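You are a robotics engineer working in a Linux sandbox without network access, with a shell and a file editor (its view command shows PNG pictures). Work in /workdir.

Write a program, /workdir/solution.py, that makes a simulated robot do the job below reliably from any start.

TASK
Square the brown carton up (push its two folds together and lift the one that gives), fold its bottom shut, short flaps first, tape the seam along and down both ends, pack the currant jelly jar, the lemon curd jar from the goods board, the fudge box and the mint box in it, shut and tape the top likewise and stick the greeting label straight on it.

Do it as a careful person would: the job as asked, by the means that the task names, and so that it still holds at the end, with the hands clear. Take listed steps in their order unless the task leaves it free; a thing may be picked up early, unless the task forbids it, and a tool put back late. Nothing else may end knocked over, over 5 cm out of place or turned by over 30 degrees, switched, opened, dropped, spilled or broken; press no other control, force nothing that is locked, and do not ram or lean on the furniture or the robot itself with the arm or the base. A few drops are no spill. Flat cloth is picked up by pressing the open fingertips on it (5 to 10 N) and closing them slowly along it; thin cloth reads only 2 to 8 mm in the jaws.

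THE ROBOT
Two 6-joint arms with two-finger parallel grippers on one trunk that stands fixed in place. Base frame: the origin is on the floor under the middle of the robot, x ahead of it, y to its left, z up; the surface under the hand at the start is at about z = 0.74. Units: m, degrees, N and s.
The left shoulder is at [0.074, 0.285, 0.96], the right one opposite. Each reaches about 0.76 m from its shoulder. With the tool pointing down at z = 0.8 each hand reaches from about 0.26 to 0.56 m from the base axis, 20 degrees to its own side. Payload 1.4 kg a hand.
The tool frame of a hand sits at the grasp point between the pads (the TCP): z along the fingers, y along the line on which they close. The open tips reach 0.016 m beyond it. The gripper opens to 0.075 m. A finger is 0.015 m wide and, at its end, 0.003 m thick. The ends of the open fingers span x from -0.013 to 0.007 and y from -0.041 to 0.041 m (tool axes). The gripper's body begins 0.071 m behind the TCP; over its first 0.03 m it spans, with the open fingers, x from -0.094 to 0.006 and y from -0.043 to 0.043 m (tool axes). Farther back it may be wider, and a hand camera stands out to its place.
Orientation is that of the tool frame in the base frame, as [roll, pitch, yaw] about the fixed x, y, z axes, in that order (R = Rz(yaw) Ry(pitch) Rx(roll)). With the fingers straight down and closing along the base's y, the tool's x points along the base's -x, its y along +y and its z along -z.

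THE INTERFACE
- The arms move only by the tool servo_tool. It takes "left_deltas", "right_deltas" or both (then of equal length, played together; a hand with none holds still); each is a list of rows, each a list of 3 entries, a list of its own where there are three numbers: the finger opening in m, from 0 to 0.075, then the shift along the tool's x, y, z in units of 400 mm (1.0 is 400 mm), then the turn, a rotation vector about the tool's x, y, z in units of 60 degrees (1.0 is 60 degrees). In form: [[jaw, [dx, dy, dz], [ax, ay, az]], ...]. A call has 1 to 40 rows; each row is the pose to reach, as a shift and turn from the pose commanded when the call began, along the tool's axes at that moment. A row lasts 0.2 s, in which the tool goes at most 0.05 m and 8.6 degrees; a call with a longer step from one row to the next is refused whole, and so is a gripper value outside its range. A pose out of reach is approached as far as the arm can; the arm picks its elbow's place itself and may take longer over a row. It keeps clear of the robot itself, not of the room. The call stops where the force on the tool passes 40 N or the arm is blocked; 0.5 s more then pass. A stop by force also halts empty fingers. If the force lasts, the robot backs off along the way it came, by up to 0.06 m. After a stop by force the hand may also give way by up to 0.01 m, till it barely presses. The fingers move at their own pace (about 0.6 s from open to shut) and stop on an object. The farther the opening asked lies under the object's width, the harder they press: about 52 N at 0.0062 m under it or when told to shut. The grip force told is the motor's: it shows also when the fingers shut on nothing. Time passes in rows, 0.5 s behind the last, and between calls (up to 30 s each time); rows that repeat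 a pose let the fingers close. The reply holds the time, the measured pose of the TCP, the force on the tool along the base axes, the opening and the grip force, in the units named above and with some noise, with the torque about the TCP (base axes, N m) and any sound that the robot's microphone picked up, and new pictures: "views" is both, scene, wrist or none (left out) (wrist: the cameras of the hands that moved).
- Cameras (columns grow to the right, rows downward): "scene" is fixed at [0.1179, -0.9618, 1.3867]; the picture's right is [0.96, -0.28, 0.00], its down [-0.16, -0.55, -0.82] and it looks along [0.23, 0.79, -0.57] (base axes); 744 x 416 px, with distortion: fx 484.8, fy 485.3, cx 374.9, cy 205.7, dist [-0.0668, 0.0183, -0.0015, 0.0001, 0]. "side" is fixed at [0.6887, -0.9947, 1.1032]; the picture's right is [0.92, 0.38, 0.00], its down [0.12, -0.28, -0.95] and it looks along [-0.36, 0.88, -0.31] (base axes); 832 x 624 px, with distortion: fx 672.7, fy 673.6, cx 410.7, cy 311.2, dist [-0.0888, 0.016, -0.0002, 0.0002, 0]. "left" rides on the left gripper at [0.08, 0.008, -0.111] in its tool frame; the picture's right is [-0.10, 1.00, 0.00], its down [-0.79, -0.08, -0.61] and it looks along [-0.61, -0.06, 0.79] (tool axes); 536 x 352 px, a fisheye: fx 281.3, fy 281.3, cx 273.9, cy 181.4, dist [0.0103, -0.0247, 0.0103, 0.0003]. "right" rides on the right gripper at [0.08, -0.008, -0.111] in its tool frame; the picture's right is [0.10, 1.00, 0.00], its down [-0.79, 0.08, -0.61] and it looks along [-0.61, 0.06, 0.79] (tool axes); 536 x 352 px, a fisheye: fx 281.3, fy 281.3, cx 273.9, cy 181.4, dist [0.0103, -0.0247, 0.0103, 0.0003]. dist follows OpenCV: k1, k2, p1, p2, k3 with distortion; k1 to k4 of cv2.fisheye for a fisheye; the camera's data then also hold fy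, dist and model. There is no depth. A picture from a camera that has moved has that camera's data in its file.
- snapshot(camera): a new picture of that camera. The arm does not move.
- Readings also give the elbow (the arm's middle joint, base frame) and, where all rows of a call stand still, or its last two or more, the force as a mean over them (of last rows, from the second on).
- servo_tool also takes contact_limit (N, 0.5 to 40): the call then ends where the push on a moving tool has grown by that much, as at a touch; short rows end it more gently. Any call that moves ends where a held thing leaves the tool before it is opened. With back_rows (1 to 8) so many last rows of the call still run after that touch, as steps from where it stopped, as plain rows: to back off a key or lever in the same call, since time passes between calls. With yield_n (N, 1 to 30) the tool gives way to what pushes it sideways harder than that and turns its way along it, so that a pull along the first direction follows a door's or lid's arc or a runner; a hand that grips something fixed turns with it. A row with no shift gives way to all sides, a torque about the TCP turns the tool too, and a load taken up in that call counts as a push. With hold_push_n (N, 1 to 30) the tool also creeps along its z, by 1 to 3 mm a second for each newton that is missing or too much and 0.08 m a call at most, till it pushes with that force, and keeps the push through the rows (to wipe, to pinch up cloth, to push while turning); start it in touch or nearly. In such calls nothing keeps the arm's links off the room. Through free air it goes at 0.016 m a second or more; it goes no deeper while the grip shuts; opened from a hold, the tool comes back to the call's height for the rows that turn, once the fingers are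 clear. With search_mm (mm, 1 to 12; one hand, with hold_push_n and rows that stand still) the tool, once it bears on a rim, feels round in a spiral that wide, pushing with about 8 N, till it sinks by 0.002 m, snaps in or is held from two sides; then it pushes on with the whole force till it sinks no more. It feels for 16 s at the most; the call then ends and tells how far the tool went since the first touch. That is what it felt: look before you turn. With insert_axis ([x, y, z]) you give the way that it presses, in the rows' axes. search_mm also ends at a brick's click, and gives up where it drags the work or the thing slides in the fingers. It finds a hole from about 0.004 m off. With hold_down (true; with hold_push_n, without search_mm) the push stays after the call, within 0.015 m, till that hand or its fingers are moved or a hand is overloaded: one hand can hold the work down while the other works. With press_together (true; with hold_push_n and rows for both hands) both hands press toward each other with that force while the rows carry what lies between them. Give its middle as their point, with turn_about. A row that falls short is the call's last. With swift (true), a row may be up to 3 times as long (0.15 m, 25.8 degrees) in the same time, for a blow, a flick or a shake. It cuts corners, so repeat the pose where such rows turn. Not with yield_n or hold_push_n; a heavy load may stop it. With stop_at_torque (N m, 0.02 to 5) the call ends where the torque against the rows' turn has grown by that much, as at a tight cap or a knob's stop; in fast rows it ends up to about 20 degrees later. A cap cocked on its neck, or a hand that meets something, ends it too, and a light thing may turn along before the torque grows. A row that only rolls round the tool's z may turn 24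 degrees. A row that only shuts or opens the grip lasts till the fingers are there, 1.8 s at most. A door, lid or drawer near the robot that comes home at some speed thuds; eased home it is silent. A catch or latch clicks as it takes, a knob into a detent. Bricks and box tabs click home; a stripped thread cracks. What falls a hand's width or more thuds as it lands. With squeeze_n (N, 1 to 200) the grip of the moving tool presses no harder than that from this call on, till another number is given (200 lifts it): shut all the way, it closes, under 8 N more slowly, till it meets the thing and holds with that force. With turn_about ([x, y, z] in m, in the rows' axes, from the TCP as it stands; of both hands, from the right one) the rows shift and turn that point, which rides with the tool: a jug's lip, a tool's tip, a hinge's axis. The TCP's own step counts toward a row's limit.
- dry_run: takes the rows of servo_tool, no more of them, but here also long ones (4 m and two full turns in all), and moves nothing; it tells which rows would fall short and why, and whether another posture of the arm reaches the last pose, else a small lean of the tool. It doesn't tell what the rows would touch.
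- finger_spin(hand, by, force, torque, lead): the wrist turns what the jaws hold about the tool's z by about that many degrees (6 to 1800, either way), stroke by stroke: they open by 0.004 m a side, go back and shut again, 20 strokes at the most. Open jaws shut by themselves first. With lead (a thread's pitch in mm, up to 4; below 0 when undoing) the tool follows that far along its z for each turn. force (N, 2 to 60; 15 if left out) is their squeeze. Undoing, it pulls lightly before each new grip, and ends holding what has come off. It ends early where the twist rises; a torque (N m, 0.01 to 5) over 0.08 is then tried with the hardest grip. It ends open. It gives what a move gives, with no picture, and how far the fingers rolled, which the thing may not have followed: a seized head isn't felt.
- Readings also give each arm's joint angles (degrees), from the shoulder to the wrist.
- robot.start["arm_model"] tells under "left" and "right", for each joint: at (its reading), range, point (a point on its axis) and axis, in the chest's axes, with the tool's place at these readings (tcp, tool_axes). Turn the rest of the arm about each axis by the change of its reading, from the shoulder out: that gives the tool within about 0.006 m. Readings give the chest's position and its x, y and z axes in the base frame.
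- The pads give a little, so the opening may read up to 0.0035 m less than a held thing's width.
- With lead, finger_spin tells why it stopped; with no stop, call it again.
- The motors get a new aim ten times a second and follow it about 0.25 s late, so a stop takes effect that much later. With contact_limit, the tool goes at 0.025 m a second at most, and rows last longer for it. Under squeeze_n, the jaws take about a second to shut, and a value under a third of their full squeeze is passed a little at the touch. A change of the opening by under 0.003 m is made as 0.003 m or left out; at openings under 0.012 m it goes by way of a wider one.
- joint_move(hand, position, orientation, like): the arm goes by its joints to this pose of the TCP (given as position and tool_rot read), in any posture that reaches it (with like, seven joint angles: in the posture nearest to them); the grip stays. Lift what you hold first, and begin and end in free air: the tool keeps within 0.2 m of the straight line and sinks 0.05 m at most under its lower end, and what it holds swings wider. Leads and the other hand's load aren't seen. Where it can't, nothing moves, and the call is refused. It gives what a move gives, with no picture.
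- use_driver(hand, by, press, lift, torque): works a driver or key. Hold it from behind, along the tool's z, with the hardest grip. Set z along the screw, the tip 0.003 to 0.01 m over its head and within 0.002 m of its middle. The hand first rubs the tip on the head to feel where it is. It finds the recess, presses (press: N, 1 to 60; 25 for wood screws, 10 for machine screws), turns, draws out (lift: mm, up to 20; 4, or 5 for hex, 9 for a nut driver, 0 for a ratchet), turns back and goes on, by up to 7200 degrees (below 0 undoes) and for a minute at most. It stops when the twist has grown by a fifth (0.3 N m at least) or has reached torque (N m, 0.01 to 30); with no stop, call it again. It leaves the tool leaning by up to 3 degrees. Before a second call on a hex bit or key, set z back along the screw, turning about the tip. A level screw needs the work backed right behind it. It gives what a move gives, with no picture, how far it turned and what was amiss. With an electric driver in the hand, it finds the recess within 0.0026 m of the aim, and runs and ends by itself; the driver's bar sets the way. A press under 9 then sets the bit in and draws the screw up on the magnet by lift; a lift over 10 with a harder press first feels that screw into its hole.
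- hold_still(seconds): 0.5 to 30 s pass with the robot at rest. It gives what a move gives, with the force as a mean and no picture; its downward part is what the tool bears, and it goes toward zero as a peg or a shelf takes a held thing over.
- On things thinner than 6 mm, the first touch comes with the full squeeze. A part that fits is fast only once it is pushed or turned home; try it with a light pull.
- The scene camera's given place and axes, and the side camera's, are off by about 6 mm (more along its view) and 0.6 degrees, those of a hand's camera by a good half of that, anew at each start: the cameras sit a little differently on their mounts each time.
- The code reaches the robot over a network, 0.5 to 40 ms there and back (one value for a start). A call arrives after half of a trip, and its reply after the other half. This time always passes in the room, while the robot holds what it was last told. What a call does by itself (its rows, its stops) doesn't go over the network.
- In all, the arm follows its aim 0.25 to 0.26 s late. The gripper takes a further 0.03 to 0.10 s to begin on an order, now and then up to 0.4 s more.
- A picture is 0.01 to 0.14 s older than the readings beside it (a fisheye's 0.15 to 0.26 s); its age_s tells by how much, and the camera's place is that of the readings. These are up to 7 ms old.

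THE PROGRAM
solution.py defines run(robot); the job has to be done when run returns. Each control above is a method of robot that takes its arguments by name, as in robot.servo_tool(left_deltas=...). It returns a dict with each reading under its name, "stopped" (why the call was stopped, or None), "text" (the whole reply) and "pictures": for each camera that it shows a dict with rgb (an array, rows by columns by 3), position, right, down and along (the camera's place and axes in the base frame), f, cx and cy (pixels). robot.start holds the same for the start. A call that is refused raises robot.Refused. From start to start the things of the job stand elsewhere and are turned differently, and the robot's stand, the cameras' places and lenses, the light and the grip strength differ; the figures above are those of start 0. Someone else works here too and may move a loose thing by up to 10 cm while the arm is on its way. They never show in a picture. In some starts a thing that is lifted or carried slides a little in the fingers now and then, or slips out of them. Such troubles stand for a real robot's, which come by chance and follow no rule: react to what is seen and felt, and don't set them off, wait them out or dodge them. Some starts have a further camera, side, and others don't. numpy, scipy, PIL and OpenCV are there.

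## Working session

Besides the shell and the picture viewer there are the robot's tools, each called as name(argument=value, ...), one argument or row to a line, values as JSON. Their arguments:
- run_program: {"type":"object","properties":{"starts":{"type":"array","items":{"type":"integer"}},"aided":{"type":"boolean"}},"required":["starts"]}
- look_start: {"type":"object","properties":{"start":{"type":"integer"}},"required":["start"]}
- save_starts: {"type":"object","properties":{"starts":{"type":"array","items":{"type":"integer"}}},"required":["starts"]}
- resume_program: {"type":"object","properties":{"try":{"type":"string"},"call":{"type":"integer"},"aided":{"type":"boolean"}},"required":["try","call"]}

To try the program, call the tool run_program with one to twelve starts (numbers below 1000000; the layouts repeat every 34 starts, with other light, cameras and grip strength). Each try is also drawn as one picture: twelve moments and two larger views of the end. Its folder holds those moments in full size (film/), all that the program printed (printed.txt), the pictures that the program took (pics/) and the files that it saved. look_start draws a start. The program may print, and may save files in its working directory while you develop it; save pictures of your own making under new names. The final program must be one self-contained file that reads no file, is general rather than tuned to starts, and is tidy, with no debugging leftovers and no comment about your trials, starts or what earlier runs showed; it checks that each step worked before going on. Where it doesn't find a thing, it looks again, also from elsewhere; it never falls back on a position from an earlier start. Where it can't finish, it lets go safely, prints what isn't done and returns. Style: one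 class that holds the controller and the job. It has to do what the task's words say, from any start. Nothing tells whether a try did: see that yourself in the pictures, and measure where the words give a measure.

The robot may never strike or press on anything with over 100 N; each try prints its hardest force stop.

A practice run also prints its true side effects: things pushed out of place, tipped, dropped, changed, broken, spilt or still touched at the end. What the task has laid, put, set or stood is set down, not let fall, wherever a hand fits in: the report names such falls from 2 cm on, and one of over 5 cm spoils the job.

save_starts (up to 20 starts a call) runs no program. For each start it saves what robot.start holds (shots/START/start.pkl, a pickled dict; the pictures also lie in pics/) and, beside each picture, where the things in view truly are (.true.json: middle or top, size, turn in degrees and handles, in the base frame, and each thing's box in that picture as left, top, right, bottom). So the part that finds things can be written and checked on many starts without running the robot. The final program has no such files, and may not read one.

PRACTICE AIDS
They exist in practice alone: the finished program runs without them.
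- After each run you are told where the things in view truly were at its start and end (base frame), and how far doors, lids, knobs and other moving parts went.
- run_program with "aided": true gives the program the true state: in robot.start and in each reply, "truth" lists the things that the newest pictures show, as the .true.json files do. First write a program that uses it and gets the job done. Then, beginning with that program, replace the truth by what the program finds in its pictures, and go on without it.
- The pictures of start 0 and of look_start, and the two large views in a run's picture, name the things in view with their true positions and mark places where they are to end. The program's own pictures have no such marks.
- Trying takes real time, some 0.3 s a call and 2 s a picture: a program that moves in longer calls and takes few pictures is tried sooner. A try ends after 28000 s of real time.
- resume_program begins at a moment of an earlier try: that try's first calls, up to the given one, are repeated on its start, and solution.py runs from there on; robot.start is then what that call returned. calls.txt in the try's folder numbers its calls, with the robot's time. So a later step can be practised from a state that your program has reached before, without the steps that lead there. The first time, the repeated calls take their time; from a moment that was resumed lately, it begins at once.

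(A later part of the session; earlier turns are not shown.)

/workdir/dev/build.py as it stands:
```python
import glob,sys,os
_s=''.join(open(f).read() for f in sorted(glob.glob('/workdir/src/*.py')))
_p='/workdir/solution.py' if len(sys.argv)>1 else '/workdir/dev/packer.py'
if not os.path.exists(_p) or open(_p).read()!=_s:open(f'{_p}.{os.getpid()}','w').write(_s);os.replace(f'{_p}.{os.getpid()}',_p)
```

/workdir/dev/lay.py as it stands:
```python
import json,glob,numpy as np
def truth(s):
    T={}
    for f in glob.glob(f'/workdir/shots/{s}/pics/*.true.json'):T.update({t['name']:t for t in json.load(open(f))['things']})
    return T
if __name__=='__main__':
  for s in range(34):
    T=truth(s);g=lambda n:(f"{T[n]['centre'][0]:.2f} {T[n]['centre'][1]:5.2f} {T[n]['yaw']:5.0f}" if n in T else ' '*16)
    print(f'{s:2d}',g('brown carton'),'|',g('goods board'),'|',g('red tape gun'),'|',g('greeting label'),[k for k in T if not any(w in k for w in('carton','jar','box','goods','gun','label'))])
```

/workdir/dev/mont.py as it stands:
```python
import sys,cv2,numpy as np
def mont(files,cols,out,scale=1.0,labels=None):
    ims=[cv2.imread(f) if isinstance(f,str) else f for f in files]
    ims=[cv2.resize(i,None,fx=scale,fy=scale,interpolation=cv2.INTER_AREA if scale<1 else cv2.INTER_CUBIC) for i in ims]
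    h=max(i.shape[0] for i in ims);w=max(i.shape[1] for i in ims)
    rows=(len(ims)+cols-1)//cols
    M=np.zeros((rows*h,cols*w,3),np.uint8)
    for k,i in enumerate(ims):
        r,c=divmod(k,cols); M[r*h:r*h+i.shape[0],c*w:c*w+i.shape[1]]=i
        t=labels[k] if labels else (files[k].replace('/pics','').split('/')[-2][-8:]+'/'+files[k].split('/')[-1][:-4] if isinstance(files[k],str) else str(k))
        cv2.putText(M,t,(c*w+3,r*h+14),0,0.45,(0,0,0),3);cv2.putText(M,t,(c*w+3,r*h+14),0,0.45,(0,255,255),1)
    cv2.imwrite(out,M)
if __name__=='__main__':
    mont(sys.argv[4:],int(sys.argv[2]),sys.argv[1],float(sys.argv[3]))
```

View /workdir/runs/095_start92/film.png

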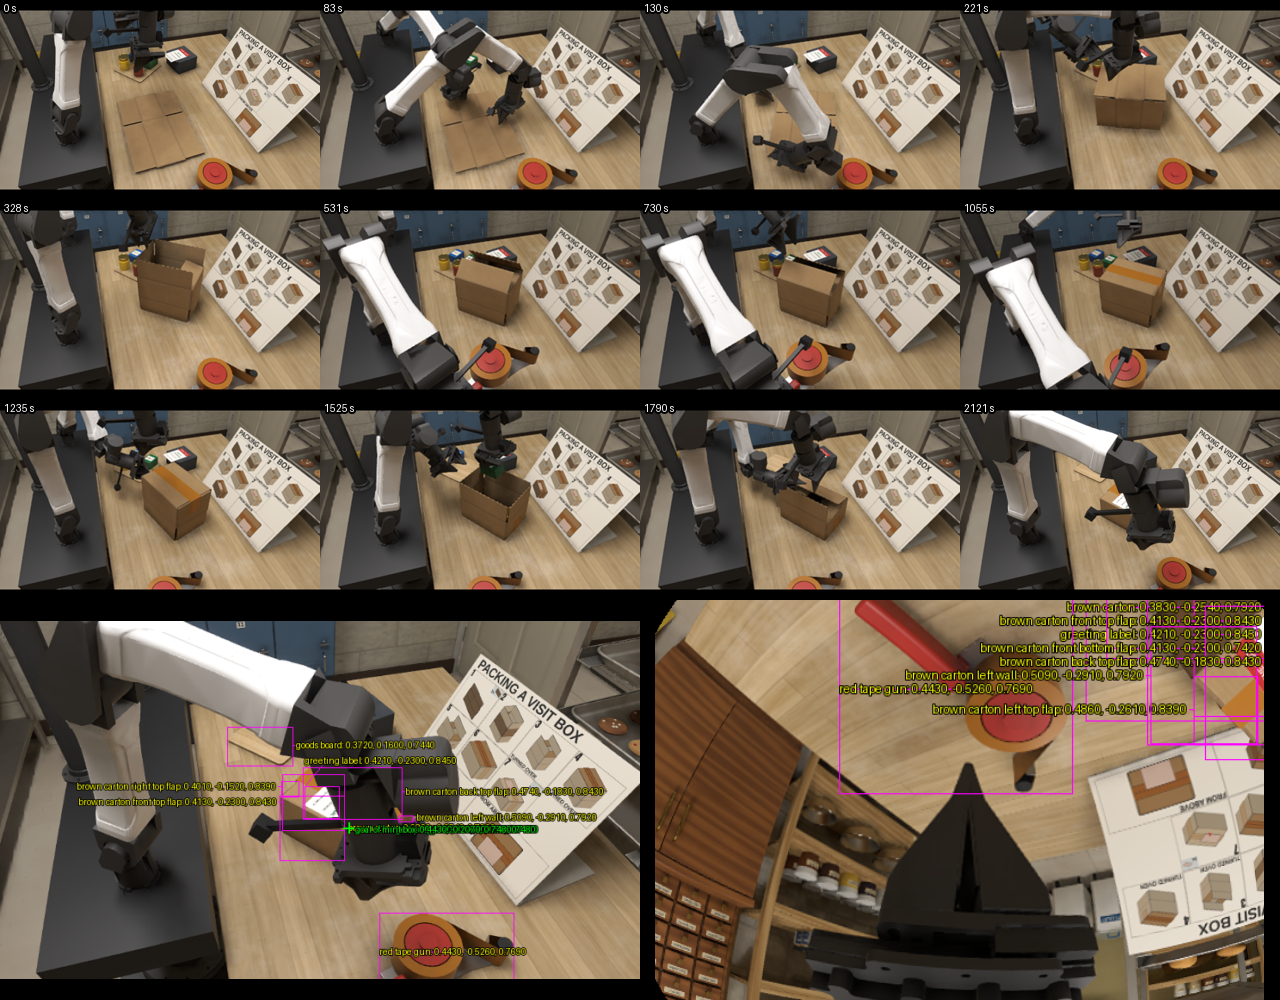

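```bash
cd /workdir && P=runs/095_start90/pics; python3 dev/mont.py tmp/o.png 3 0.85 $P/322_right.png $P/333_right.png $P/336_left.png $P/339_right.png $P/341_right.png $P/343_right.png $P/345_right.png $P/347_right.png $P/361_right.png; cat $P/339_right.json; cat dev/trial.py; sed -n 1,200p dev/exp.py | head -60
```

```text
{"position": [0.2643, -0.3238, 0.9941], "right": [0.804, 0.5516, 0.2218], "down": [0.2653, -0.6668, 0.6965], "along": [0.5321, -0.5012, -0.6825], "f": 281.3, "cx": 273.9, "cy": 181.4, "fy": 281.3, "dist": [0.0103, -0.0247, 0.0103, 0.0003], "model": "fisheye", "age_s": 0.175}"runs the job's steps with checkpoints and compares what is seen with the truth"
import sys;sys.path.insert(0,'/workdir/dev')
from exp import *
from paper import true_frame,TN
import time,traceback
def fmt(v,k=1):return '['+' '.join(f'{x:.0f}' for x in np.ravel(v)*k)+']'
T0=time.time()
Unfinished=RuntimeError
class Cap(BaseException):pass
class Trial(X):
    last_fit=0;cap=2300;verbose=();seen={}
    def say(s,*a,quiet=False):
        a=(f"[{s.robot.n}] {s.reply['time']:.0f}s"+(f" real {time.time()-T0:.0f} cpu {time.process_time():.0f}" if a[0]=='CK' else ''),*a)
        print(*a,file=open('log.txt','a'))
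        if not quiet:print(*a)
    def snap(s,n):
        v=super().snap(n);s.seen={**s.seen,**s.robot.truth};return v
    def true_carton(s):
        t=s.seen;a=[t[k]['now'] if 'back' not in k else 180-t[k]['now'] for k in t if k.endswith('wall')];sh=90-a[0] if a else s.shear
        A,B,bends=[],[],{}
        for k in HINGE:
            n='brown carton'+('' if k=='front' else f' {k} wall')
            if n in t:A.append(s.wall(k,sh)[0][:3,3]);B.append(t[n]['centre'])
            for e in ENDS:
                f=t.get(f'brown carton {k} {e} flap')
                if f:F=s.flap(e,k,f['now'],sh);A+=[F[:3,3],place(F,[0,0,.038])];B+=[f['pivot'],f['centre']];bends[e,k]=f['now']
        if len(A)<4:return None
        A,B=np.array(A),np.array(B);R=Rotation.align_vectors(B-B.mean(0),A-A.mean(0))[0].as_matrix();F=pose(B.mean(0)-R@A.mean(0),R)
        if F[:3,0]@s.at['carton'][:3,0]<0:F=F@pose(matrix=spin(2,180));bends={(e,OPPOSITE[k]):v for (e,k),v in bends.items()}
        return F,sh,bends
    def compare(s,tag,F=None):
        T=s.true_carton();F=s.at['carton'] if F is None else F
        if T is None:return s.say(tag,'no truth')
        calm=np.abs((F-T[0])[:3,3]).max()<.009 and np.linalg.norm(rotvec(F[:3,:3]@T[0][:3,:3].T))<.05 and s.last_fit>.45 and tag.endswith(('(1)','(2)')) and tag.startswith(('pack','lower_in','crease','fold'))
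        s.say(tag,fmt(F[:3,3],1e3),round(heading(F[:3,0])),'err',fmt((F-T[0])[:3,3],1e3),fmt(np.degrees(rotvec(F[:3,:3]@T[0][:3,:3].T))),f'shear {s.shear:.0f}/{T[1]:.0f} fit {s.last_fit:.2f}',
              ' '.join(f'{e[0]}{k[0]}{s.bends[e,k]:.0f}/{v:.0f}' for (e,k),v in T[2].items() if (abs(v)>4 or s.bends[e,k]) and not (e=='bottom' and s.at['carton'][2,2]>-.5 and v>85)),quiet=calm)
    def inspect(s,expected,*a,**k):
        s.seen={};k0=getattr(s,'looks',0);V=[];snap=s.snap
        s.snap=lambda n:V.append(snap(n)) or V[-1]
        before=dict(shear=s.shear,bends=dict(s.bends),obstacles=dict(s.obstacles))
        try:return super().inspect(expected,*a,**k)
        finally:
            del s.snap;s.compare(f'{sys._getframe(1).f_code.co_name}({len(V)})')
            for v in V:v.fields={}
            pickle.dump(dict(V=V,expected=expected,a=a,k=k,before=before,truth=s.true_carton(),got=s.at['carton']),open(f'look{s.robot.n}.pkl','wb'))
    def locate(s,name,*a):
        s.seen={};F=super().locate(name,*a);s.check(name);return F
    def report(s,name,e):
        s.say('TROUBLE',name,repr(e),[f'{f.name}:{f.lineno}' for f in traceback.extract_tb(e.__traceback__)[1:]]);s.ck(f'trouble{s.robot.n}')
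    def confirm(s,views,name,frame,*a):
        F=super().confirm(views,name,frame,*a)
        if frame is not None:
            e=''
            if TN.get(name,name) in s.seen and name!='carton':
                T=true_frame(s.seen,name);G=frame if F is None else F;e=f"err{fmt((G-T)[:2,3],1e3)} {wrap(heading(G[:3,0])-heading(T[:3,0]),SHAPES[name][2] or 1):.0f}"
            s.say('confirm',name,len(views),f'fit {s.fits:.2f}','NO' if F is None else 'moved'+fmt((F-frame)[:2,3],1e3),e,quiet=F is not None)
        return F
    def recognise(s,*a,**k):
        s.last_fit=0;return super().recognise(*a,**k)
    def size_up(s,*a,**k):
        r=super().size_up(*a,**k);s.last_fit=max(s.last_fit,r[1]);return r
    def gauge_gun(s):
        A=s.load['right'].frame;s.seen={};V=[];snap=s.snap;s.snap=lambda n:V.append(snap(n)) or V[-1]
        try:super().gauge_gun()
        finally:del s.snap
        D=inverse(A)@s.load['right'].frame;t=s.seen.get('red tape gun');W=s.tool('right')@s.load['right'].frame;e=''
        if t:e=f"truth centre{fmt(place(inverse(W),t['centre'])-[-.0333,-.007,.029],1e3)} handle{fmt(place(inverse(W),t['handles'][0]),1e3)}"
        big=np.abs(place(D,ROLLER)-ROLLER).max()>.003
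        s.say('gauge',f'n{len(s.gun_marks[0])} hub',fmt(place(D,.029*UP)-.029*UP,1e3),f'turn {np.degrees(rotvec(D[:3,:3]))[1]:.1f} roller',fmt(place(D,ROLLER)-ROLLER,1e3),e,quiet=not big and 'gauge' not in s.verbose)
        V[0].fields={};pickle.dump(dict(V=V[0],tool=s.tool('right'),A=A,got=s.load['right'].frame,t=t),open(f'gauge{s.robot.n}.pkl','wb'))
    def match(s,*a,**k):
        r=super().match(*a,**k);s.fits=r[1];return r
    def check(s,name):
        if TN.get(name,name) in s.seen:
            T=true_frame(s.seen,name);F=s.at[name];s.say('found',name,fmt(F[:2,3],1e3),'err',fmt((F-T)[:2,3],1e3),round(wrap(heading(F[:3,0])-heading(T[:3,0]),SHAPES[name][2] or 1)))
    def look_around(s):
        s.seen=dict(s.robot.truth);super().look_around();s.compare('flat')
        pickle.dump(dict(edge=s.edge,leaflet=s.obstacles.get('leaflet'),at=s.at,T=s.seen),open('room.pkl','wb'))
    def play(s,paths,**k):
        if s.reply['time']>s.cap:raise Cap
        heard=len(s.sounds);r=super().play(paths,**k);f=sys._getframe(1)
        while f.f_code.co_name in('line','lean','grip','play'):f=f.f_back
        while f.f_code.co_name in('sweep','go','roll','dab','bear','stamp','<genexpr>','hover','poise') :f=f.f_back
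        s.say(f'{f.f_code.co_name}:{f.f_lineno}',*[f"{h[0]}{fmt(s.point(h,s.bearing[h]),1e3)} e{fmt(s.miss(h),1e3)} o{np.linalg.norm((s.sent[h]-s.read_pose(h))[:3,3])*1e3:.0f}/{np.degrees(np.linalg.norm(rotvec(s.sent[h][:3,:3]@s.read_pose(h)[:3,:3].T))):.0f} r{np.degrees(np.linalg.norm(rotvec(s.tool(h)[:3,:3]@s.aimed(h)[:3,:3].T))):.0f} w{s.width(h)*1e3:.1f}"+(f" F{fmt(s.reply[h+'_ft_force'])} q{fmt(np.degrees(s.solve(h,s.stand[h]@s.sent[h])[0]-s.solve(h,s.stand[h]@s.read_pose(h))[0]))}" if s.push[h].any() else '') for h in paths],*s.sounds[heard:],'' if r else 'STOP '+str(s.reply['stopped']),quiet=r and f.f_code.co_name not in s.verbose)
        return r
    def ck(s,name):
        d={k:v for k,v in s.__dict__.items() if k not in('robot','verbose')};d['n']=s.robot.n;d['truth']=s.robot.truth
        pickle.dump(d,open(name+'.pkl','wb'));s.say('CK',name,quiet=True)
def trial(robot,ck=None,stop=99,verbose=(),cls=Trial):
    me=os.getcwd().split('_start')[-1]
    if isinstance(ck,dict):ck=ck[int(me)];ck=f"{ck.split('/')[0]}_start{me}/{ck.split('/')[1]}"
    import shutil;shutil.copy('/workdir/dev/packer.py','packer_copy.txt');b=cls(robot,ck);b.verbose=verbose
    for k,(name,step) in list(enumerate(b.steps()))[int(ck.split('/s')[-1])+1 if ck else 0:stop+1]:
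        try:
            if not b.attempt(name,step):raise Unfinished('given up')
        except (Exception,Cap) as e:
            b.say('FAILED',name,repr(e),[f'{f.name}:{f.lineno}' for f in traceback.extract_tb(e.__traceback__)[1:]]);b.ck('failed');break
        b.ck(f's{k}')
    return b
"development harness: logs calls, checkpoints state, prints truth"
import os,sys,pickle,subprocess
exec(open('/workdir/dev/build.py').read().replace('len(sys.argv)>1','False'))
from packer import *
np.set_printoptions(precision=4,suppress=True,linewidth=170)
HZ=dict(front=.051,back=.051,left=.047,right=.047)
CACHE={}
class Proxy:
    def __init__(s,robot,n=0): s.r=robot;s.start=robot.start;s.Refused=getattr(robot,'Refused',Exception);s.n=n;s.truth={}
    def __getattr__(s,k):
        if k.startswith('__'):raise AttributeError(k)
        def f(**kw):
            r=getattr(s.r,k)(**kw);s.n+=1
            if r.get('truth'):s.truth={t['name']:t for t in r['truth']}
            ex=[l for l in r['text'].split('\n') if l and not l.startswith(('time','left_','right_','chest','left joints allow','right joints allow','truth','taken','stops so far','stopped in'))]
            if ex or r['stopped']:print(f'   [{s.n}]',r['stopped'],ex,r['left_ft_force'],r['right_ft_force'],file=open('log.txt','a'))
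            return r
        return f
class Fake:
    def __init__(s,n): s.start=pickle.load(open(f'/workdir/shots/{n}/start.pkl','rb'))
class X(CartonPacker):
    def __init__(s,robot,ck=None):
        super().__init__(Proxy(robot))
        if ck:
            d=pickle.load(open('/workdir/runs/'+ck+'.pkl','rb'));s.robot.n=d.pop('n');s.robot.truth=d.pop('truth',{});s.__dict__.update(d)
            for o in s.obstacles.values():o.__dict__.setdefault('seamless',())
        else:
            s.robot.truth={t['name']:t for t in robot.start.get('truth',[])}
    def ck(s,name):
        d={k:v for k,v in s.__dict__.items() if k not in('robot','box')};d['n']=s.robot.n;d['truth']=s.robot.truth
        pickle.dump(d,open(name+'.pkl','wb'));print('CK',name,'call',s.robot.n,'t',s.reply['time'])
    def rep(s,tag='',hs=HANDS):
        o=f"[{s.robot.n}] {s.reply['time']:.0f}s {tag}"
        for h in hs:
            T=s.tool(h);A=s.aimed(h);t=place(T,[0,0,TIP])
            o+=f" |{h[0]} tip{t.round(3)} e{((t-place(A,[0,0,TIP]))*1000).round(0)} r{np.degrees(rotvec(T[:3,:3]@A[:3,:3].T)).round(0)} F{np.round(s.reply[h+'_ft_force'])} w{s.width(h)*1000:.1f}"
        print(o.replace('. ',' ').replace('.]',']').replace('  ',' ').replace('  ',' '))
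    def state(s,c='scene'):
        v=s.snap(c);o=''
        for n,t in sorted(s.robot.truth.items()):
            if n=='brown carton':o=f"C{t['centre']} yaw{t['yaw']} tilt{t['tilt']} "+o
            elif 'now' in t:o+=' '+''.join(w[0] if w!='back' else 'K' for w in n.split()[2:])+f"={t['now']:.0f}"
            elif 'gun' in n:o+=f" gun{t['centre']} {t['yaw']} {t['tilt']}"
        print('     ',o);return v
```

View /workdir/tmp/o.png

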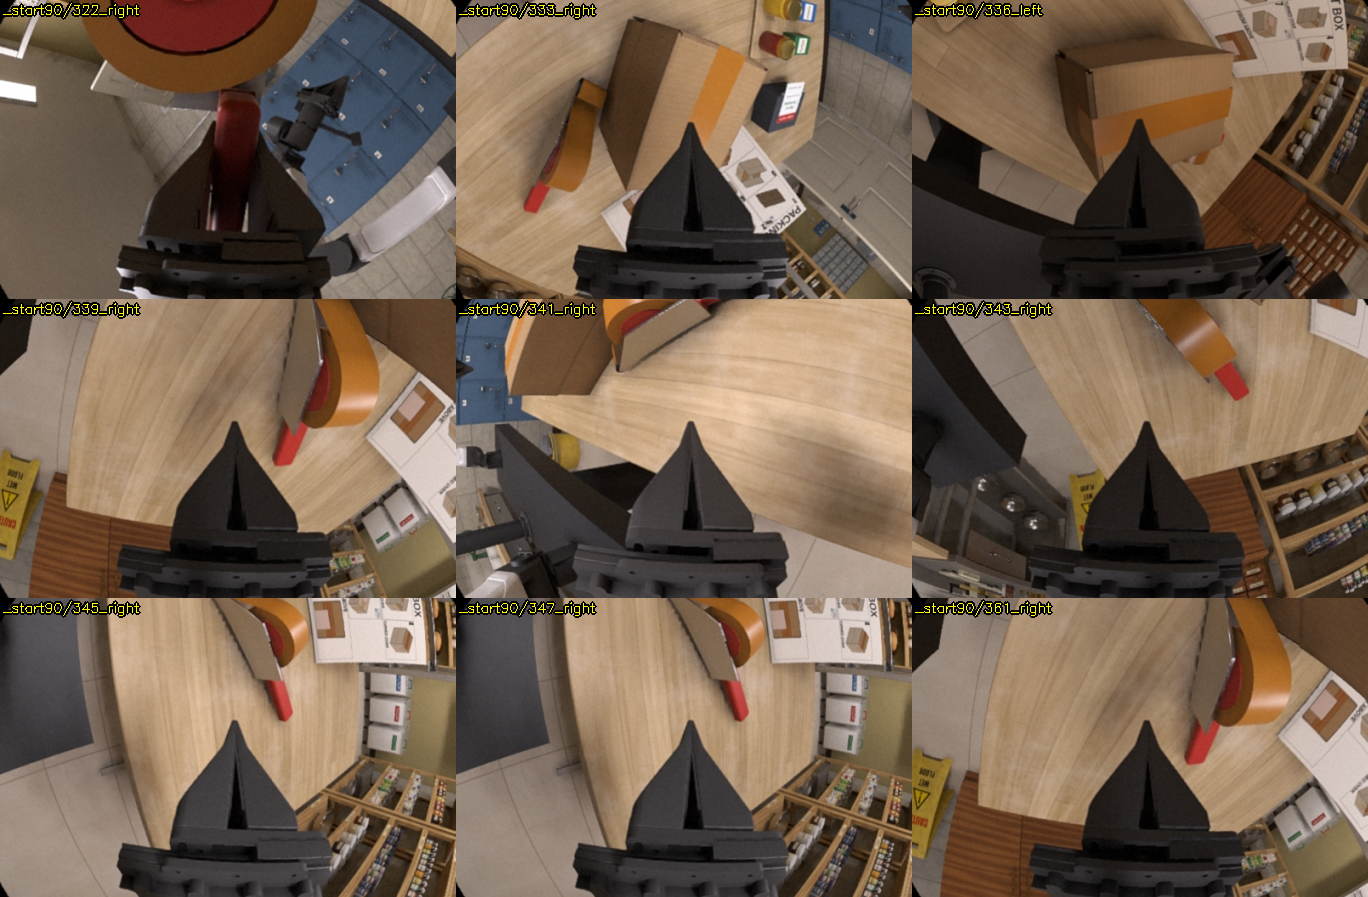

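```bash
cd /workdir && cat src/10_kin.py | sed -n '/def arm_balls/,$p'; cat src/80_pack.py; grep -n "def grasp" -A48 src/7*.py | cut -d- -f3- | head -90
```

```text
    def arm_balls(self, hand, q, jaw=None, skip=0):
        """Centres and radii of balls that cover the hand, its load and the arm."""
        tool, places, turns = self.chain(hand, q)
        local = self.hand_balls(self.jaw[hand] if jaw is None else jaw)[skip:]
        if self.load[hand] is not None:
            local = np.vstack([local, self.load[hand].balls])
        centres = place(tool, local[:, :3])
        shoulder, elbow, wrist, centre = (places[..., i, :] for i in range(1, 5))
        motor = -SIDE[hand] * turns[..., 4, :]
        arm = [(centre + 0.045 * motor, 0.036), (centre + 0.068 * motor, 0.035), (wrist, 0.045),
               ((wrist + centre) / 2, 0.035), (0.35 * shoulder + 0.65 * elbow, 0.04)]
        crook = elbow + 0.057 * (wrist - elbow) + 0.231 * np.cross(wrist - elbow, turns[..., 2, :])
        arm += [(elbow + across * turns[..., 2, :], 0.052) for across in (-0.015, 0.015)]
        arm += [(crook + (wrist - crook) * t, 0.042) for t in (0, 0.17, 0.34, 0.51, 0.68, 0.85)]
        return (np.concatenate([centres, np.stack([p for p, _ in arm], -2)], -2),
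                np.r_[local[:, 3], [r for _, r in arm]])

    @staticmethod
    def distance(points, box):
        p = np.abs((points - box.frame[:3, 3]) @ box.frame[:3, :3]) - box.half
        flat = p[..., :2] + box.rounding
        flat = np.linalg.norm(np.maximum(flat, 0), axis=-1) + np.minimum(flat.max(-1), 0) - box.rounding
        return np.hypot(np.maximum(flat, 0), np.maximum(p[..., 2], 0)) + np.minimum(np.maximum(flat, p[..., 2]), 0)

    def clearance(self, hand, q, jaw=None, skip=0, ignore=(), other=True, extra=()):
        """Least distance of an arm from the obstacles and the other arm; skip leaves out the first balls."""
        centres, radii = self.arm_balls(hand, q, jaw, skip)
        boxes = [box for name, box in self.obstacles.items() if not name.startswith(tuple(ignore))] + list(extra)
        gap = np.min([(self.distance(centres, box) - radii).min(-1) for box in boxes], 0)
        return gap if other is False else np.minimum(gap, self.apart(hand, centres, radii, other))

    def apart(self, hand, centres, radii, other=True):
        """Least distance of an arm's balls from the other arm, as it stands or at given joint angles."""
        theirs, sizes = self.arm_balls(MATE[hand], self.goal[MATE[hand]] if other is True else other, skip=FINGERTIPS)
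        big, large = (radii > 0.009) | (radii < 0.0035), sizes > 0.009
        gaps = np.linalg.norm(centres[..., big, None, :] - theirs[..., None, large, :], axis=-1)
        return (gaps - radii[big, None] - sizes[large]).min((-1, -2)) - 0.01

    def fitting(self, tools, solids, jaw, skip=0):
        """Least distance of the gripper alone from some solids."""
        balls = self.hand_balls(jaw)[skip:]
        centres = place(tools, balls[:, :3])
        return np.min([(self.distance(centres, solid) - balls[:, 3]).min(-1) for solid in solids], 0)

    def choose(self, hand, tools, cost=0.0, enough=0.02, **options):
        """Index and worth (m of clearance, roughly) of the best of several pose sequences [option, step]."""
        q, margin = self.solve(hand, tools)
        margin = margin.min(-1)
        jump = np.degrees(np.abs(np.diff(q, axis=1)).max((1, 2), initial=0))
        ease = np.minimum(margin - 10, 0) * 0.0012 - 0.2 * (margin < 1.5) - (jump > 120)
        cost, enough = np.broadcast_to(cost, ease.shape), np.broadcast_to(enough, ease.shape)
        hope = ease + enough - cost
        order = np.argsort(-hope)
        best, worth = order[0], -np.inf
        for start in range(0, min(len(order), 1200), 30):
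            part = order[start:start + 30]
            if hope[part[0]] <= worth:
                break
            total = ease[part] - cost[part] + np.minimum(self.clearance(hand, q[part], **options).min(-1), enough[part])
            if total.max() > worth:
                best, worth = part[np.argmax(total)], total.max()
        return best, worth + cost[best]

    def stance(self, hand, points, axes=STANCES, cost=0.0, enough=0.015, **options):
        """Of several attitudes, the one in which the shut fingertips best reach a row of points, and its worth."""
        tools = np.stack([tip_at(point, axes) for point in points], 1)
        best, worth = self.choose(hand, tools, cost, enough, **{"jaw": 0, "skip": FINGERTIPS, **options})
        return axes[best], worth

    def route(self, hand, target, **options):
        """Joint-space corners of a clear way from the present goal to the target joints."""
        ends = np.array([self.goal[hand], target])
        gaps, tips = self.clearance(hand, ends, **options), self.forward(hand, ends)[:, :3, 3]
        low = np.minimum(WORKING_RANGE[:, 0] + self.offset[hand] + [0.05, 0.05, 0.35, 0.05, 0.05, 0.05], ends.min(0))
        high = np.maximum(WORKING_RANGE[:, 1] + self.offset[hand] - 0.05, ends.max(0))
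        rng = np.random.default_rng(0)

        def advance(a, b, room):
            """How far the straight way from a to b is clear; close to either end less room will do."""
            q = np.linspace(a, b, int(np.abs(b - a).max() / 0.04) + 2)
            away = np.linalg.norm(self.forward(hand, q)[:, None, :3, 3] - tips, axis=-1)
            want = np.minimum(room, (gaps - 0.002 + 0.15 * away).min(1))
            blocked = np.flatnonzero(self.clearance(hand, q, **options) < want)
            return b if not len(blocked) else q[max(blocked[0] - 2, 0)]

        def backed_off(q, back, up):
            tool = self.forward(hand, q)
            moved, margin = self.solve(hand, shifted(tool, up * UP - back * tool[:3, 2]))
            return moved if margin > 1 else q

        def searched(room):
            steps = [(0, 0.04), (0.04, 0), (0.03, 0.08), (0.1, 0), (0.04, 0.15), (0.06, 0.24)]
            trees = [[[q]] + [[q, advance(q, backed_off(q, *step), room)] for step in steps] for q in ends]
            for first, last in sorted(itertools.product(*trees), key=lambda ways: len(ways[0]) + len(ways[1])):
                if advance(first[-1], last[-1], room) is last[-1]:
                    return first + last[::-1]
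            for turn in range(400):
                wish = np.clip(ends[0] + (ends[1] - ends[0]) * rng.uniform(0, 1, 6) + rng.normal(0, 0.5, 6), low, high)
                for tree in trees[::1 if turn % 2 else -1]:
                    way = min(tree, key=lambda way: np.linalg.norm((way[-1] - wish) * [3, 3, 2, 1, 1, 0.6]))
                    wish, aimed = advance(way[-1], wish, room), wish
                    tree.append(way + [wish])
                if wish is aimed:
                    return trees[0][-1] + trees[1][-1][-2::-1]
            return None

        def tightened(corners, room):
            corners = [q for a, b in zip(corners, corners[1:]) for q in np.linspace(a, b, 5)[:-1]] + corners[-1:]
            way = [corners.pop(0)]
            while corners:
                last = next(i for i, q in reversed(list(enumerate(corners))) if not i or advance(way[-1], q, room) is q)
                way, corners = way + [corners[last]], corners[last + 1:]
            return way[::-1]

        for room in (0.025, 0.012):
            corners = searched(room)
            if corners:
                for turn in range(4):
                    corners = tightened(corners, room)
                return corners
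        raise RuntimeError(f"the {hand} arm has no clear way")

    # ------------------------------------------------------------------ packing

    def size(self, name):
        """Width, length and height of one of the goods as it is to stand in the carton."""
        return 2 * (JAR if name.endswith("jar") else self.parts(name))[0].half

    def lies(self, name):
        return self.parts(name) is LYING_JAR

    def plan_taking(self, name, hand, frames, pitch=0, costs=0.0):
        """A hand's best grip from above on one of the goods, at the best of some frames."""
        jar, (_, length, height) = name.endswith("jar"), self.size(name)
        along = SLOTS[name][-1] * (hand == "right" and length > 0.06)
        level = 0.045 if self.lies(name) else 0.059 if jar else height + 0.002
        grips = (pose(matrix=spin(2, np.arange(0, 360, 15 if jar else 180)))
                 @ pose([0, -along, level], spin(2, 90) @ attitude(0, pitch)))
        tools = (np.array(frames)[:, None] @ grips).reshape(-1, 4, 4)
        best, worth = self.choose(hand, np.stack([backed(tools, 0.06), tools, shifted(tools, 0.03 * UP)], 1),
                                  np.repeat(costs + np.zeros(len(frames)), len(grips)), 0.008, jaw=OPEN,
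                                  ignore=[name, "goods board"], other=False)
        return SimpleNamespace(hand=hand, frame=frames[best // len(grips)], grip=grips[best % len(grips)], worth=worth)

    def plan_packing(self, name):
        """The right hand takes the thing upright if it can; else it is first moved, or stood up, to where it can."""
        own = LYING if self.lies(name) else np.eye(4)
        plan = self.plan_taking(name, "right", [self.at[name]])
        if plan.worth > -0.002 and not self.lies(name):
            return SimpleNamespace(hand="right", grip=plan.grip, held=plan.grip, relay=None, worth=plan.worth)
        x, y, yaw = options(np.arange(max(self.edge + 0.045, 0.26), 0.53, 0.015), np.arange(-0.26, 0.13, 0.015),
                            [0] if name.endswith("jar") else [70, 95, 120])
        spots = np.c_[x, y, 0 * x + TABLE]
        board = self.distance(spots + 0.004 * UP, block(self.at["goods board"], [0.18, 0.18, 1]))
        spots[:, 2] += BOARD * (board < 0)
        room = np.minimum(self.room((spots + 0.03 * UP)[:, None], (name, "goods board")) - 0.035,
                          np.abs(board) + 0.012 * (board < 0))
        costs = 0.3 * np.maximum(np.hypot(x - 0.06, y + 0.3) - 0.43, 0) + np.maximum(0.045 - room, 0) - 0.01 * y
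        order = np.argsort(costs)[:80]
        spots = pose(spots[order], spin(2, yaw[order]))
        costs = costs[order] - [max(self.plan_taking(name, "right", [spot]).worth, -0.05) for spot in spots]
        plans = []
        ways = (HANDS, (45, -45, 57, -57)) if self.lies(name) else (["left"], (10, 0, 20, 30, 40))
        for hand, pitch in itertools.product(*ways):
            take = self.plan_taking(name, hand, [self.at[name] @ own], pitch)
            put = self.plan_taking(name, hand, spots, pitch, costs)
            worth = min(take.worth, put.worth, self.plan_taking(name, "right", [put.frame]).worth)
            plans.append(SimpleNamespace(hand=hand, grip=own @ take.grip, held=take.grip,
                                         relay=put.frame @ put.grip @ inverse(take.grip), worth=worth))
        return max(plans, key=lambda plan: plan.worth)

    def plan_slot(self, name):
        """The right hand's poses over the carton and down in it; the wrist turns only as far as its joints need."""
        x, y, yaw, lean, _ = SLOTS[name]
        carton, turns = self.at["carton"], np.arange(-24, 25, 3)
        width, _, height = self.size(name)
        tool = backed(carton @ pose([x, y, 0], spin(2, yaw + 180) @ spin(0, -lean) @ DOWN), height - 0.042)
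        foot = place(tool @ self.load["right"].frame, lattice([-width / 2, width / 2], [0], [0]))
        tool = shifted(tool, (TABLE + 2 * CARD - foot[:, 2].min()) * UP)
        low = tool @ pose(-WRIST_TO_TCP) @ pose(matrix=spin(2, turns)) @ pose(WRIST_TO_TCP)
        tilt = rotation(-0.22 * unit(np.cross(UP, carton[:3, 3] - self.base["right"])))
        inward = 0.4 * (carton - low)[:, :3, 3] * [1, 1, 0]
        high = pose(low[:, :3, 3] + inward + 0.192 * UP, tilt @ aim(-UP, low[:, :3, 0]))
        best, worth = self.choose("right", np.stack([high, shifted(low, 0.09 * UP), low], 1), 0.0004 * np.abs(turns),
                                  0.01, jaw=0.06, ignore=("carton",) + self.packed, other=False)
        return SimpleNamespace(high=high[best], low=low[best], worth=worth)

    def lower_in(self, name):
        """Set what the right hand bears down in its slot, once the carton is seen to be still in place."""
        slot, carton, width = self.plan_slot(name), self.at["carton"], self.width("right")
        over = shifted(slot.low, 0.09 * UP)
        self.make_way("right", slot.high)
        self.go("right", slot.high, speed=0.18)
        self.inspect(carton)
        if np.abs(self.at["carton"] - carton)[:2, 3].max() > 0.015:
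            raise RuntimeError("the carton has been moved")
        self.note("carton", carton)
        self.make_way("right", np.array([over, slot.low]))
        self.line(right=over, speed=0.08)
        self.settle("right")
        self.line(right=shifted(slot.low, 0.012 * UP), speed=0.05)
        self.line(right=shifted(slot.low, -0.003 * UP), speed=0.02, hold=1)
        if self.miss("right")[2] > 0.017:
            self.line(right=[over, slot.high], speed=0.06)
            raise RuntimeError(f"the {name} does not go down into the carton")
        frame = slot.low @ self.load["right"].frame
        self.load["right"] = None
        self.grip("right", 0, 2)
        self.grip("right", width + 0.008)
        self.packed += (name,)
        self.line(right=[over, shifted(slot.high, -0.02 * UP)], speed=0.08)
        self.note(name, pose(np.r_[frame[:2, 3], TABLE + 2 * CARD], spin(2, heading(frame[:3, 0]))))

    def pack(self, name):
        """Put one of the goods into the carton and see that it stands there."""
        for attempt in range(5):
            if name in self.packed:
                return
            self.bring("top", 0.03, 7)
            plan = self.reach_for(name, lambda: self.feasible(self.plan_packing(name), f"reach the {name}"), OPEN, 0.06)
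            hand, tool, (width, length, height) = plan.hand, self.at[name] @ plan.grip, self.size(name)
            if not self.grasp(hand, tool, width + 0.001, 50 if self.lies(name) else 25, 0.06):
                continue
            if self.lies(name):
                self.shapes[name] = SHAPES[name]
            balls = lattice([0], np.array([-1, 1]) * max(length / 2 - 0.025, 0), [0.025, height - 0.022], [0.028])
            self.take(name, hand, inverse(plan.held), 0.22 if name.endswith("jar") else 0.07, balls, (0, 0, height / 2))
            self.lift(hand, tool, 0.15 if plan.relay is None else 0.04)
            if plan.relay is not None:
                self.put_down(hand, plan.relay, OPEN)
                continue
            self.lower_in(name)
            self.locate(name, "right", 80)
            return self.inspect(self.at["carton"])
        raise RuntimeError(f"the {name} cannot be packed")
src/72_carry.py:83:    def grasp(self, hand, tool, width, squeeze, back):
        """Move an open hand on to a pose and shut it; where it does not hold that width, draw back and say False."""
        jaw = self.jaw[hand]
        if self.line(**{hand: tool}, speed=0.06):
            self.settle(hand, within=0.003, tries=1)
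            if np.linalg.norm(self.miss(hand)) < 0.009 and abs(self.grip(hand, 0, squeeze_n=squeeze) - width) < 0.005:
                return True
        self.leave(hand, jaw, backed(tool, back))
        return False

    def leave(self, hand, jaw, clear):
        """Open the fingers and draw them away to a pose."""
        self.load[hand], self.bearing[hand] = None, TIP * UP
        self.grip(hand, jaw, push={hand: 0 * UP})
        self.line(**{hand: clear}, speed=0.08)

    def carry(self, targets):
        """Take the empty carton by a flap and stand it at one of some frames."""
        frame = self.at["carton"]
        plan = self.plan_carry(frame, targets)
        hand, goal, relaxed = plan.hand, plan.target @ plan.grip, min(self.shear, RELAXED)
        self.rest(MATE[hand])
        if not self.take_flap(hand, plan.tool, "bottom", plan.side, 0.06 if plan.swivel else 0.04):
            return self.inspect(frame, slack=14)
        corners = lattice([-0.095, 0, 0.095], [-0.066, 0, 0.066], [-0.115, -0.04, 0.04, 0.115])
        self.take("carton", hand, inverse(plan.grip), 0.1, np.c_[corners, 0 * corners[:, 0] + 0.012])
        self.line(**{hand: shifted(plan.tool, 0.04 * UP)}, speed=0.05)
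        self.go(hand, shifted(goal, 0.02 * UP), speed=0.15)
        self.settle(hand, within=0.004, tries=1)
        self.line(**{hand: goal}, speed=0.03)
        self.shear = relaxed
        self.note("carton", plan.target)
        self.load[hand] = None
        self.leave(hand, 0.035, self.off_flap(hand, goal, "bottom", plan.side))
        self.inspect(plan.target, slack=14)

    def take(self, name, hand, in_hand, mass, balls, centre=(0, 0, 0)):
        """Record that a hand bears a thing: its frame in the tool's, its mass and balls that cover it."""
        self.forget(name)
        balls = np.c_[place(in_hand, balls[:, :3]), balls[:, 3]]
        self.load[hand] = SimpleNamespace(name=name, frame=in_hand, mass=mass, centre=place(in_hand, centre),
                                          balls=balls, width=self.width(hand))

    def bring(self, end, within=0.02, degrees=3.5, taping=False):
        """Stand the carton, that end up, where both arms can work on it, its x axis to the left."""
        for attempt in range(6):
            targets = self.work_places(end, taping)
            frame, best, leeway = self.at["carton"], targets[0][0], 1 + attempt / 4
            if (frame[2, 2] * ENDS[end] > 0.9 and np.linalg.norm(frame[:2, 3] - best[:2, 3]) < within * leeway
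```

```bash
cd /workdir && grep -n "tack:" runs/093_start87/log.txt | cut -c1-230 | head -40; grep -n "tack:" runs/093_start8[59]/log.txt runs/092_start8*/log.txt | grep -v " r\[" | cut -c6-230 | head -30; grep -n "def true_frame" -A14 dev/paper.py
```

```text
145:[179] 409s tack:2026 l[376 -145 999] e[-2 4 -1] o7/0 r1 w74.9 
146:[182] 415s tack:2028 l[379 -149 947] e[1 0 8] o59/10 r1 w74.9 F[0 0 7] q[0 3 2 5 -1 0] 
148:[185] 419s tack:2030 l[391 -170 957] e[2 -5 7] o8/2 r2 w25.9 STOP None
149:[185] 419s TROUBLE taping its bottom RuntimeError('the flaps do not go down') ['<lambda>:2395', 'tape:2092', 'tack:2032']
172:[211] 471s tack:2026 l[387 -143 1003] e[0 -0 4] o4/0 r0 w74.9 
173:[213] 475s tack:2028 l[387 -142 943] e[0 0 4] o57/10 r1 w74.9 F[0 0 7] q[0 3 2 5 -0 0] 
175:[216] 479s tack:2030 l[398 -160 957] e[2 -3 6] o7/1 r1 w26.2 STOP None
176:[216] 479s TROUBLE taping its bottom RuntimeError('the flaps do not go down') ['<lambda>:2395', 'tape:2092', 'tack:2032']
199:[243] 534s tack:2026 l[386 -145 999] e[-2 -0 -1] o4/0 r1 w74.9 
200:[244] 536s tack:2028 l[388 -144 944] e[0 1 4] o57/10 r1 w74.9 F[1 -2 7] q[0 3 2 5 -0 0] 
201:[245] 538s tack:2030 l[391 -150 936] e[3 -5 14] o69/12 r3 w25.6 F[0 0 8] q[0 3 2 7 -0 0] 
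202:[246] 545s tack:2035 r[489 -238 1139] e[-2 3 -5] o44/10 r1 w21.8 
204:[248] 546s tack:2035 r[485 -258 950] e[-4 3 -5] o44/10 r1 w21.8 
214:[257] 563s tack:2037 r[501 -273 1026] e[2 0 3] o35/8 r0 w21.8 snap 
215:[258] 564s tack:2038 l[386 -145 926] e[-2 -0 -6] o11/1 r1 w25.6 
216:[259] 566s tack:2039 l[385 -144 977] e[-2 0 -3] o9/1 r0 w25.6 
529:[600] 1342s tack:2026 l[396 -142 925] e[-5 0 -0] o7/1 r0 w74.9 
530:[603] 1348s tack:2028 l[402 -142 874] e[1 0 8] o63/10 r1 w74.9 F[-1 1 8] q[0 4 2 5 -0 0] 
532:[606] 1352s tack:2030 l[417 -162 887] e[3 -3 6] o7/1 r1 w26.2 STOP None
533:[606] 1352s TROUBLE taping its top RuntimeError('the flaps do not go down') ['<lambda>:2399', 'tape:2092', 'tack:2032']
556:[632] 1406s tack:2026 l[401 -144 923] e[0 -2 -3] o3/1 r0 w74.9 
557:[635] 1412s tack:2028 l[402 -140 874] e[1 1 8] o54/9 r1 w74.9 F[-3 2 6] q[0 3 2 4 0 0] 
558:[636] 1414s tack:2030 l[407 -148 868] e[6 -7 21] o69/12 r4 w26.2 F[-1 1 8] q[0 3 2 7 -0 0] 
559:[636] 1414s TROUBLE taping its top RuntimeError('the flaps do not go down') ['<lambda>:2399', 'tape:2092', 'tack:2032']
582:[661] 1464s tack:2026 l[398 -144 927] e[-2 -2 1] o3/1 r0 w74.9 
583:[664] 1470s tack:2028 l[400 -142 873] e[0 -0 8] o54/9 r1 w74.9 F[-3 4 7] q[0 3 1 4 -0 0] 
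584:[665] 1473s tack:2030 l[407 -149 869] e[6 -7 21] o69/12 r4 w25.9 F[-0 0 8] q[0 4 1 7 -0 -0] 
585:[665] 1473s TROUBLE taping its top RuntimeError('the flaps do not go down') ['<lambda>:2399', 'tape:2092', 'tack:2032']
608:[690] 1523s tack:2026 l[400 -142 926] e[-1 -1 0] o3/0 r0 w74.9 
609:[691] 1525s tack:2028 l[402 -144 873] e[1 -3 7] o57/9 r1 w74.9 F[1 0 6] q[-0 3 2 5 -0 0] 
610:[692] 1528s tack:2030 l[406 -150 868] e[6 -9 20] o72/12 r4 w26.2 F[-0 0 8] q[-0 3 2 7 -0 0] 
611:[692] 1528s TROUBLE taping its top RuntimeError('the flaps do not go down') ['<lambda>:2399', 'tape:2092', 'tack:2032']
634:[718] 1581s tack:2026 l[397 -142 928] e[-3 -1 3] o5/0 r0 w74.9 
635:[720] 1585s tack:2028 l[401 -142 873] e[1 -1 7] o57/9 r1 w74.9 F[-3 3 8] q[0 3 2 5 -0 0] 
636:[721] 1587s tack:2030 l[406 -150 867] e[6 -9 20] o71/12 r4 w26.2 F[-2 1 7] q[-0 3 2 7 -0 0] 
637:[722] 1594s tack:2035 r[505 -238 1070] e[2 0 -0] o34/8 r0 w21.8 
639:[724] 1595s tack:2035 r[503 -258 881] e[3 0 0] o35/8 r0 w21.8 
648:[730] 1608s tack:2037 r[512 -270 951] e[1 0 3] o36/9 r0 w21.8 snap 
649:[731] 1609s tack:2038 l[398 -142 852] e[-2 -1 -6] o11/0 r0 w26.2 
650:[732] 1610s tack:2039 l[399 -142 901] e[-1 -1 -5] o11/1 r1 w26.2 
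093_start85/log.txt:147:[186] 434s tack:2026 l[375 -158 999] e[-4 0 -0] o6/0 r0 w75.0 
093_start85/log.txt:148:[189] 440s tack:2028 l[379 -157 946] e[0 1 6] o58/10 r1 w75.0 F[-3 4 7] q[0 3 1 5 -0 -0] 
093_start85/log.txt:149:[190] 442s tack:2030 l[382 -163 933] e[4 -5 11] o78/14 r3 w26.7 F[0 -0 8] q[0 3 2 8 -0 0] 
093_start85/log.txt:162:[200] 464s tack:2038 l[379 -157 926] e[-0 2 -5] o11/1 r1 w26.5 
093_start85/log.txt:163:[201] 465s tack:2039 l[379 -159 976] e[0 -1 -3] o11/1 r0 w26.5 
093_start85/log.txt:477:[527] 1207s tack:2026 l[396 -150 925] e[-2 -0 -0] o4/0 r1 w75.0 
093_start85/log.txt:478:[528] 1209s tack:2028 l[397 -150 872] e[-0 -1 7] o62/10 r1 w75.0 F[-0 -0 6] q[0 3 1 5 0 0] 
093_start85/log.txt:479:[529] 1211s tack:2030 l[402 -157 860] e[4 -7 13] o81/14 r3 w26.2 F[-1 -0 8] q[0 3 2 8 0 0] 
093_start85/log.txt:493:[540] 1234s tack:2038 l[396 -151 853] e[-2 -1 -5] o9/0 r1 w26.2 
093_start85/log.txt:494:[541] 1235s tack:2039 l[395 -151 902] e[-2 -1 -4] o10/1 r1 w26.2 
093_start89/log.txt:164:[205] 484s tack:2026 l[335 -108 998] e[-3 -2 -2] o5/1 r0 w74.7 
093_start89/log.txt:165:[207] 488s tack:2028 l[335 -108 945] e[-3 -1 5] o54/9 r0 w74.7 F[-0 1 6] q[-0 3 2 4 -1 -0] 
093_start89/log.txt:166:[208] 490s tack:2030 l[337 -111 925] e[-1 -4 3] o77/14 r1 w25.9 F[-0 0 10] q[-0 3 2 8 -1 0] 
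093_start89/log.txt:180:[220] 514s tack:2038 l[337 -107 926] e[-1 0 -5] o11/1 r1 w25.9 
093_start89/log.txt:181:[221] 515s tack:2039 l[336 -107 977] e[-2 -0 -3] o9/1 r1 w25.9 
093_start89/log.txt:511:[587] 1363s tack:2026 l[345 -199 928] e[-1 -1 2] o3/0 r0 w74.4 
093_start89/log.txt:512:[589] 1368s tack:2028 l[343 -199 870] e[-2 -1 5] o61/10 r1 w74.7 F[-1 1 7] q[-0 3 2 5 -0 -0] 
093_start89/log.txt:513:[590] 1370s tack:2030 l[346 -205 861] e[1 -8 13] o81/13 r3 w25.5 F[-0 0 9] q[0 4 2 8 -0 -0] 
093_start89/log.txt:527:[601] 1392s tack:2038 l[343 -195 850] e[-2 2 -7] o13/1 r1 w25.5 
093_start89/log.txt:528:[602] 1393s tack:2039 l[344 -196 901] e[-1 1 -4] o11/1 r1 w25.5 
092_start81/log.txt:154:[197] 477s tack:2019 l[378 -118 999] e[-3 0 -1] o5/1 r0 w75.0 
092_start81/log.txt:155:[200] 483s tack:2021 l[380 -120 945] e[-0 -2 5] o56/9 r1 w75.0 F[-0 1 8] q[0 3 2 5 -0 0] 
092_start81/log.txt:156:[201] 485s tack:2023 l[382 -123 929] e[2 -4 7] o77/13 r1 w26.4 F[0 -0 8] q[0 3 3 8 -1 -0] 
092_start81/log.txt:170:[212] 509s tack:2031 l[381 -119 928] e[1 -0 -4] o11/1 r1 w26.4 
092_start81/log.txt:171:[213] 510s tack:2032 l[382 -119 976] e[1 -0 -4] o11/1 r0 w26.4 
092_start81/log.txt:524:[581] 1350s tack:2019 l[400 -149 927] e[4 -2 1] o3/0 r1 w75.0 
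092_start81/log.txt:525:[584] 1356s tack:2021 l[396 -148 872] e[-0 -1 7] o61/10 r1 w75.0 F[-0 1 8] q[0 3 2 5 -0 0] 
092_start81/log.txt:526:[585] 1358s tack:2023 l[402 -153 861] e[6 -6 13] o83/14 r3 w26.4 F[0 0 9] q[0 3 3 8 -1 0] 
092_start81/log.txt:540:[597] 1384s tack:2031 l[397 -146 854] e[1 1 -3] o10/1 r0 w26.2 
092_start81/log.txt:541:[598] 1385s tack:2032 l[396 -145 903] e[0 2 -3] o11/1 r1 w26.2 
7:def true_frame(T,name):
8-    t=T[TN.get(name,name)];F=pose(t['centre'],spin(2,t['yaw']))
9-    F=F@{'tape gun':pose([.0333,.007,0]),'label':pose(matrix=spin(2,90)),'carton':pose([.075,0,0],spin(0,-90))}.get(name,np.eye(4))
10-    F[2,3]=.748 if name in GOODS else .7461 if name=='carton' else .74;return F
11-class Dry(Fake):
12-    class Refused(Exception):pass
13-    def __init__(s,n):
14-        super().__init__(n);s.r=dict(s.start);s.r['stopped']=None;s.r['text']=''
15-    def servo_tool(s,**k):
16-        s.r=dict(s.r)
17-        for h in HANDS:
18-            rows=k.get(h+'_deltas')
19-            if not rows:continue
20-            T=pose(s.r[h+'_position'],Rotation.from_euler('xyz',s.r[h+'_tool_rot'],degrees=True).as_matrix())@pose(np.array(rows[-1][1])*.4,rotation(np.radians(rows[-1][2])*60))
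21-            s.r[h+'_position']=T[:3,3];s.r[h+'_tool_rot']=Rotation.from_matrix(T[:3,:3]).as_euler('xyz',degrees=True);s.r[h+'_width']=rows[-1][0];n=len(rows)
```

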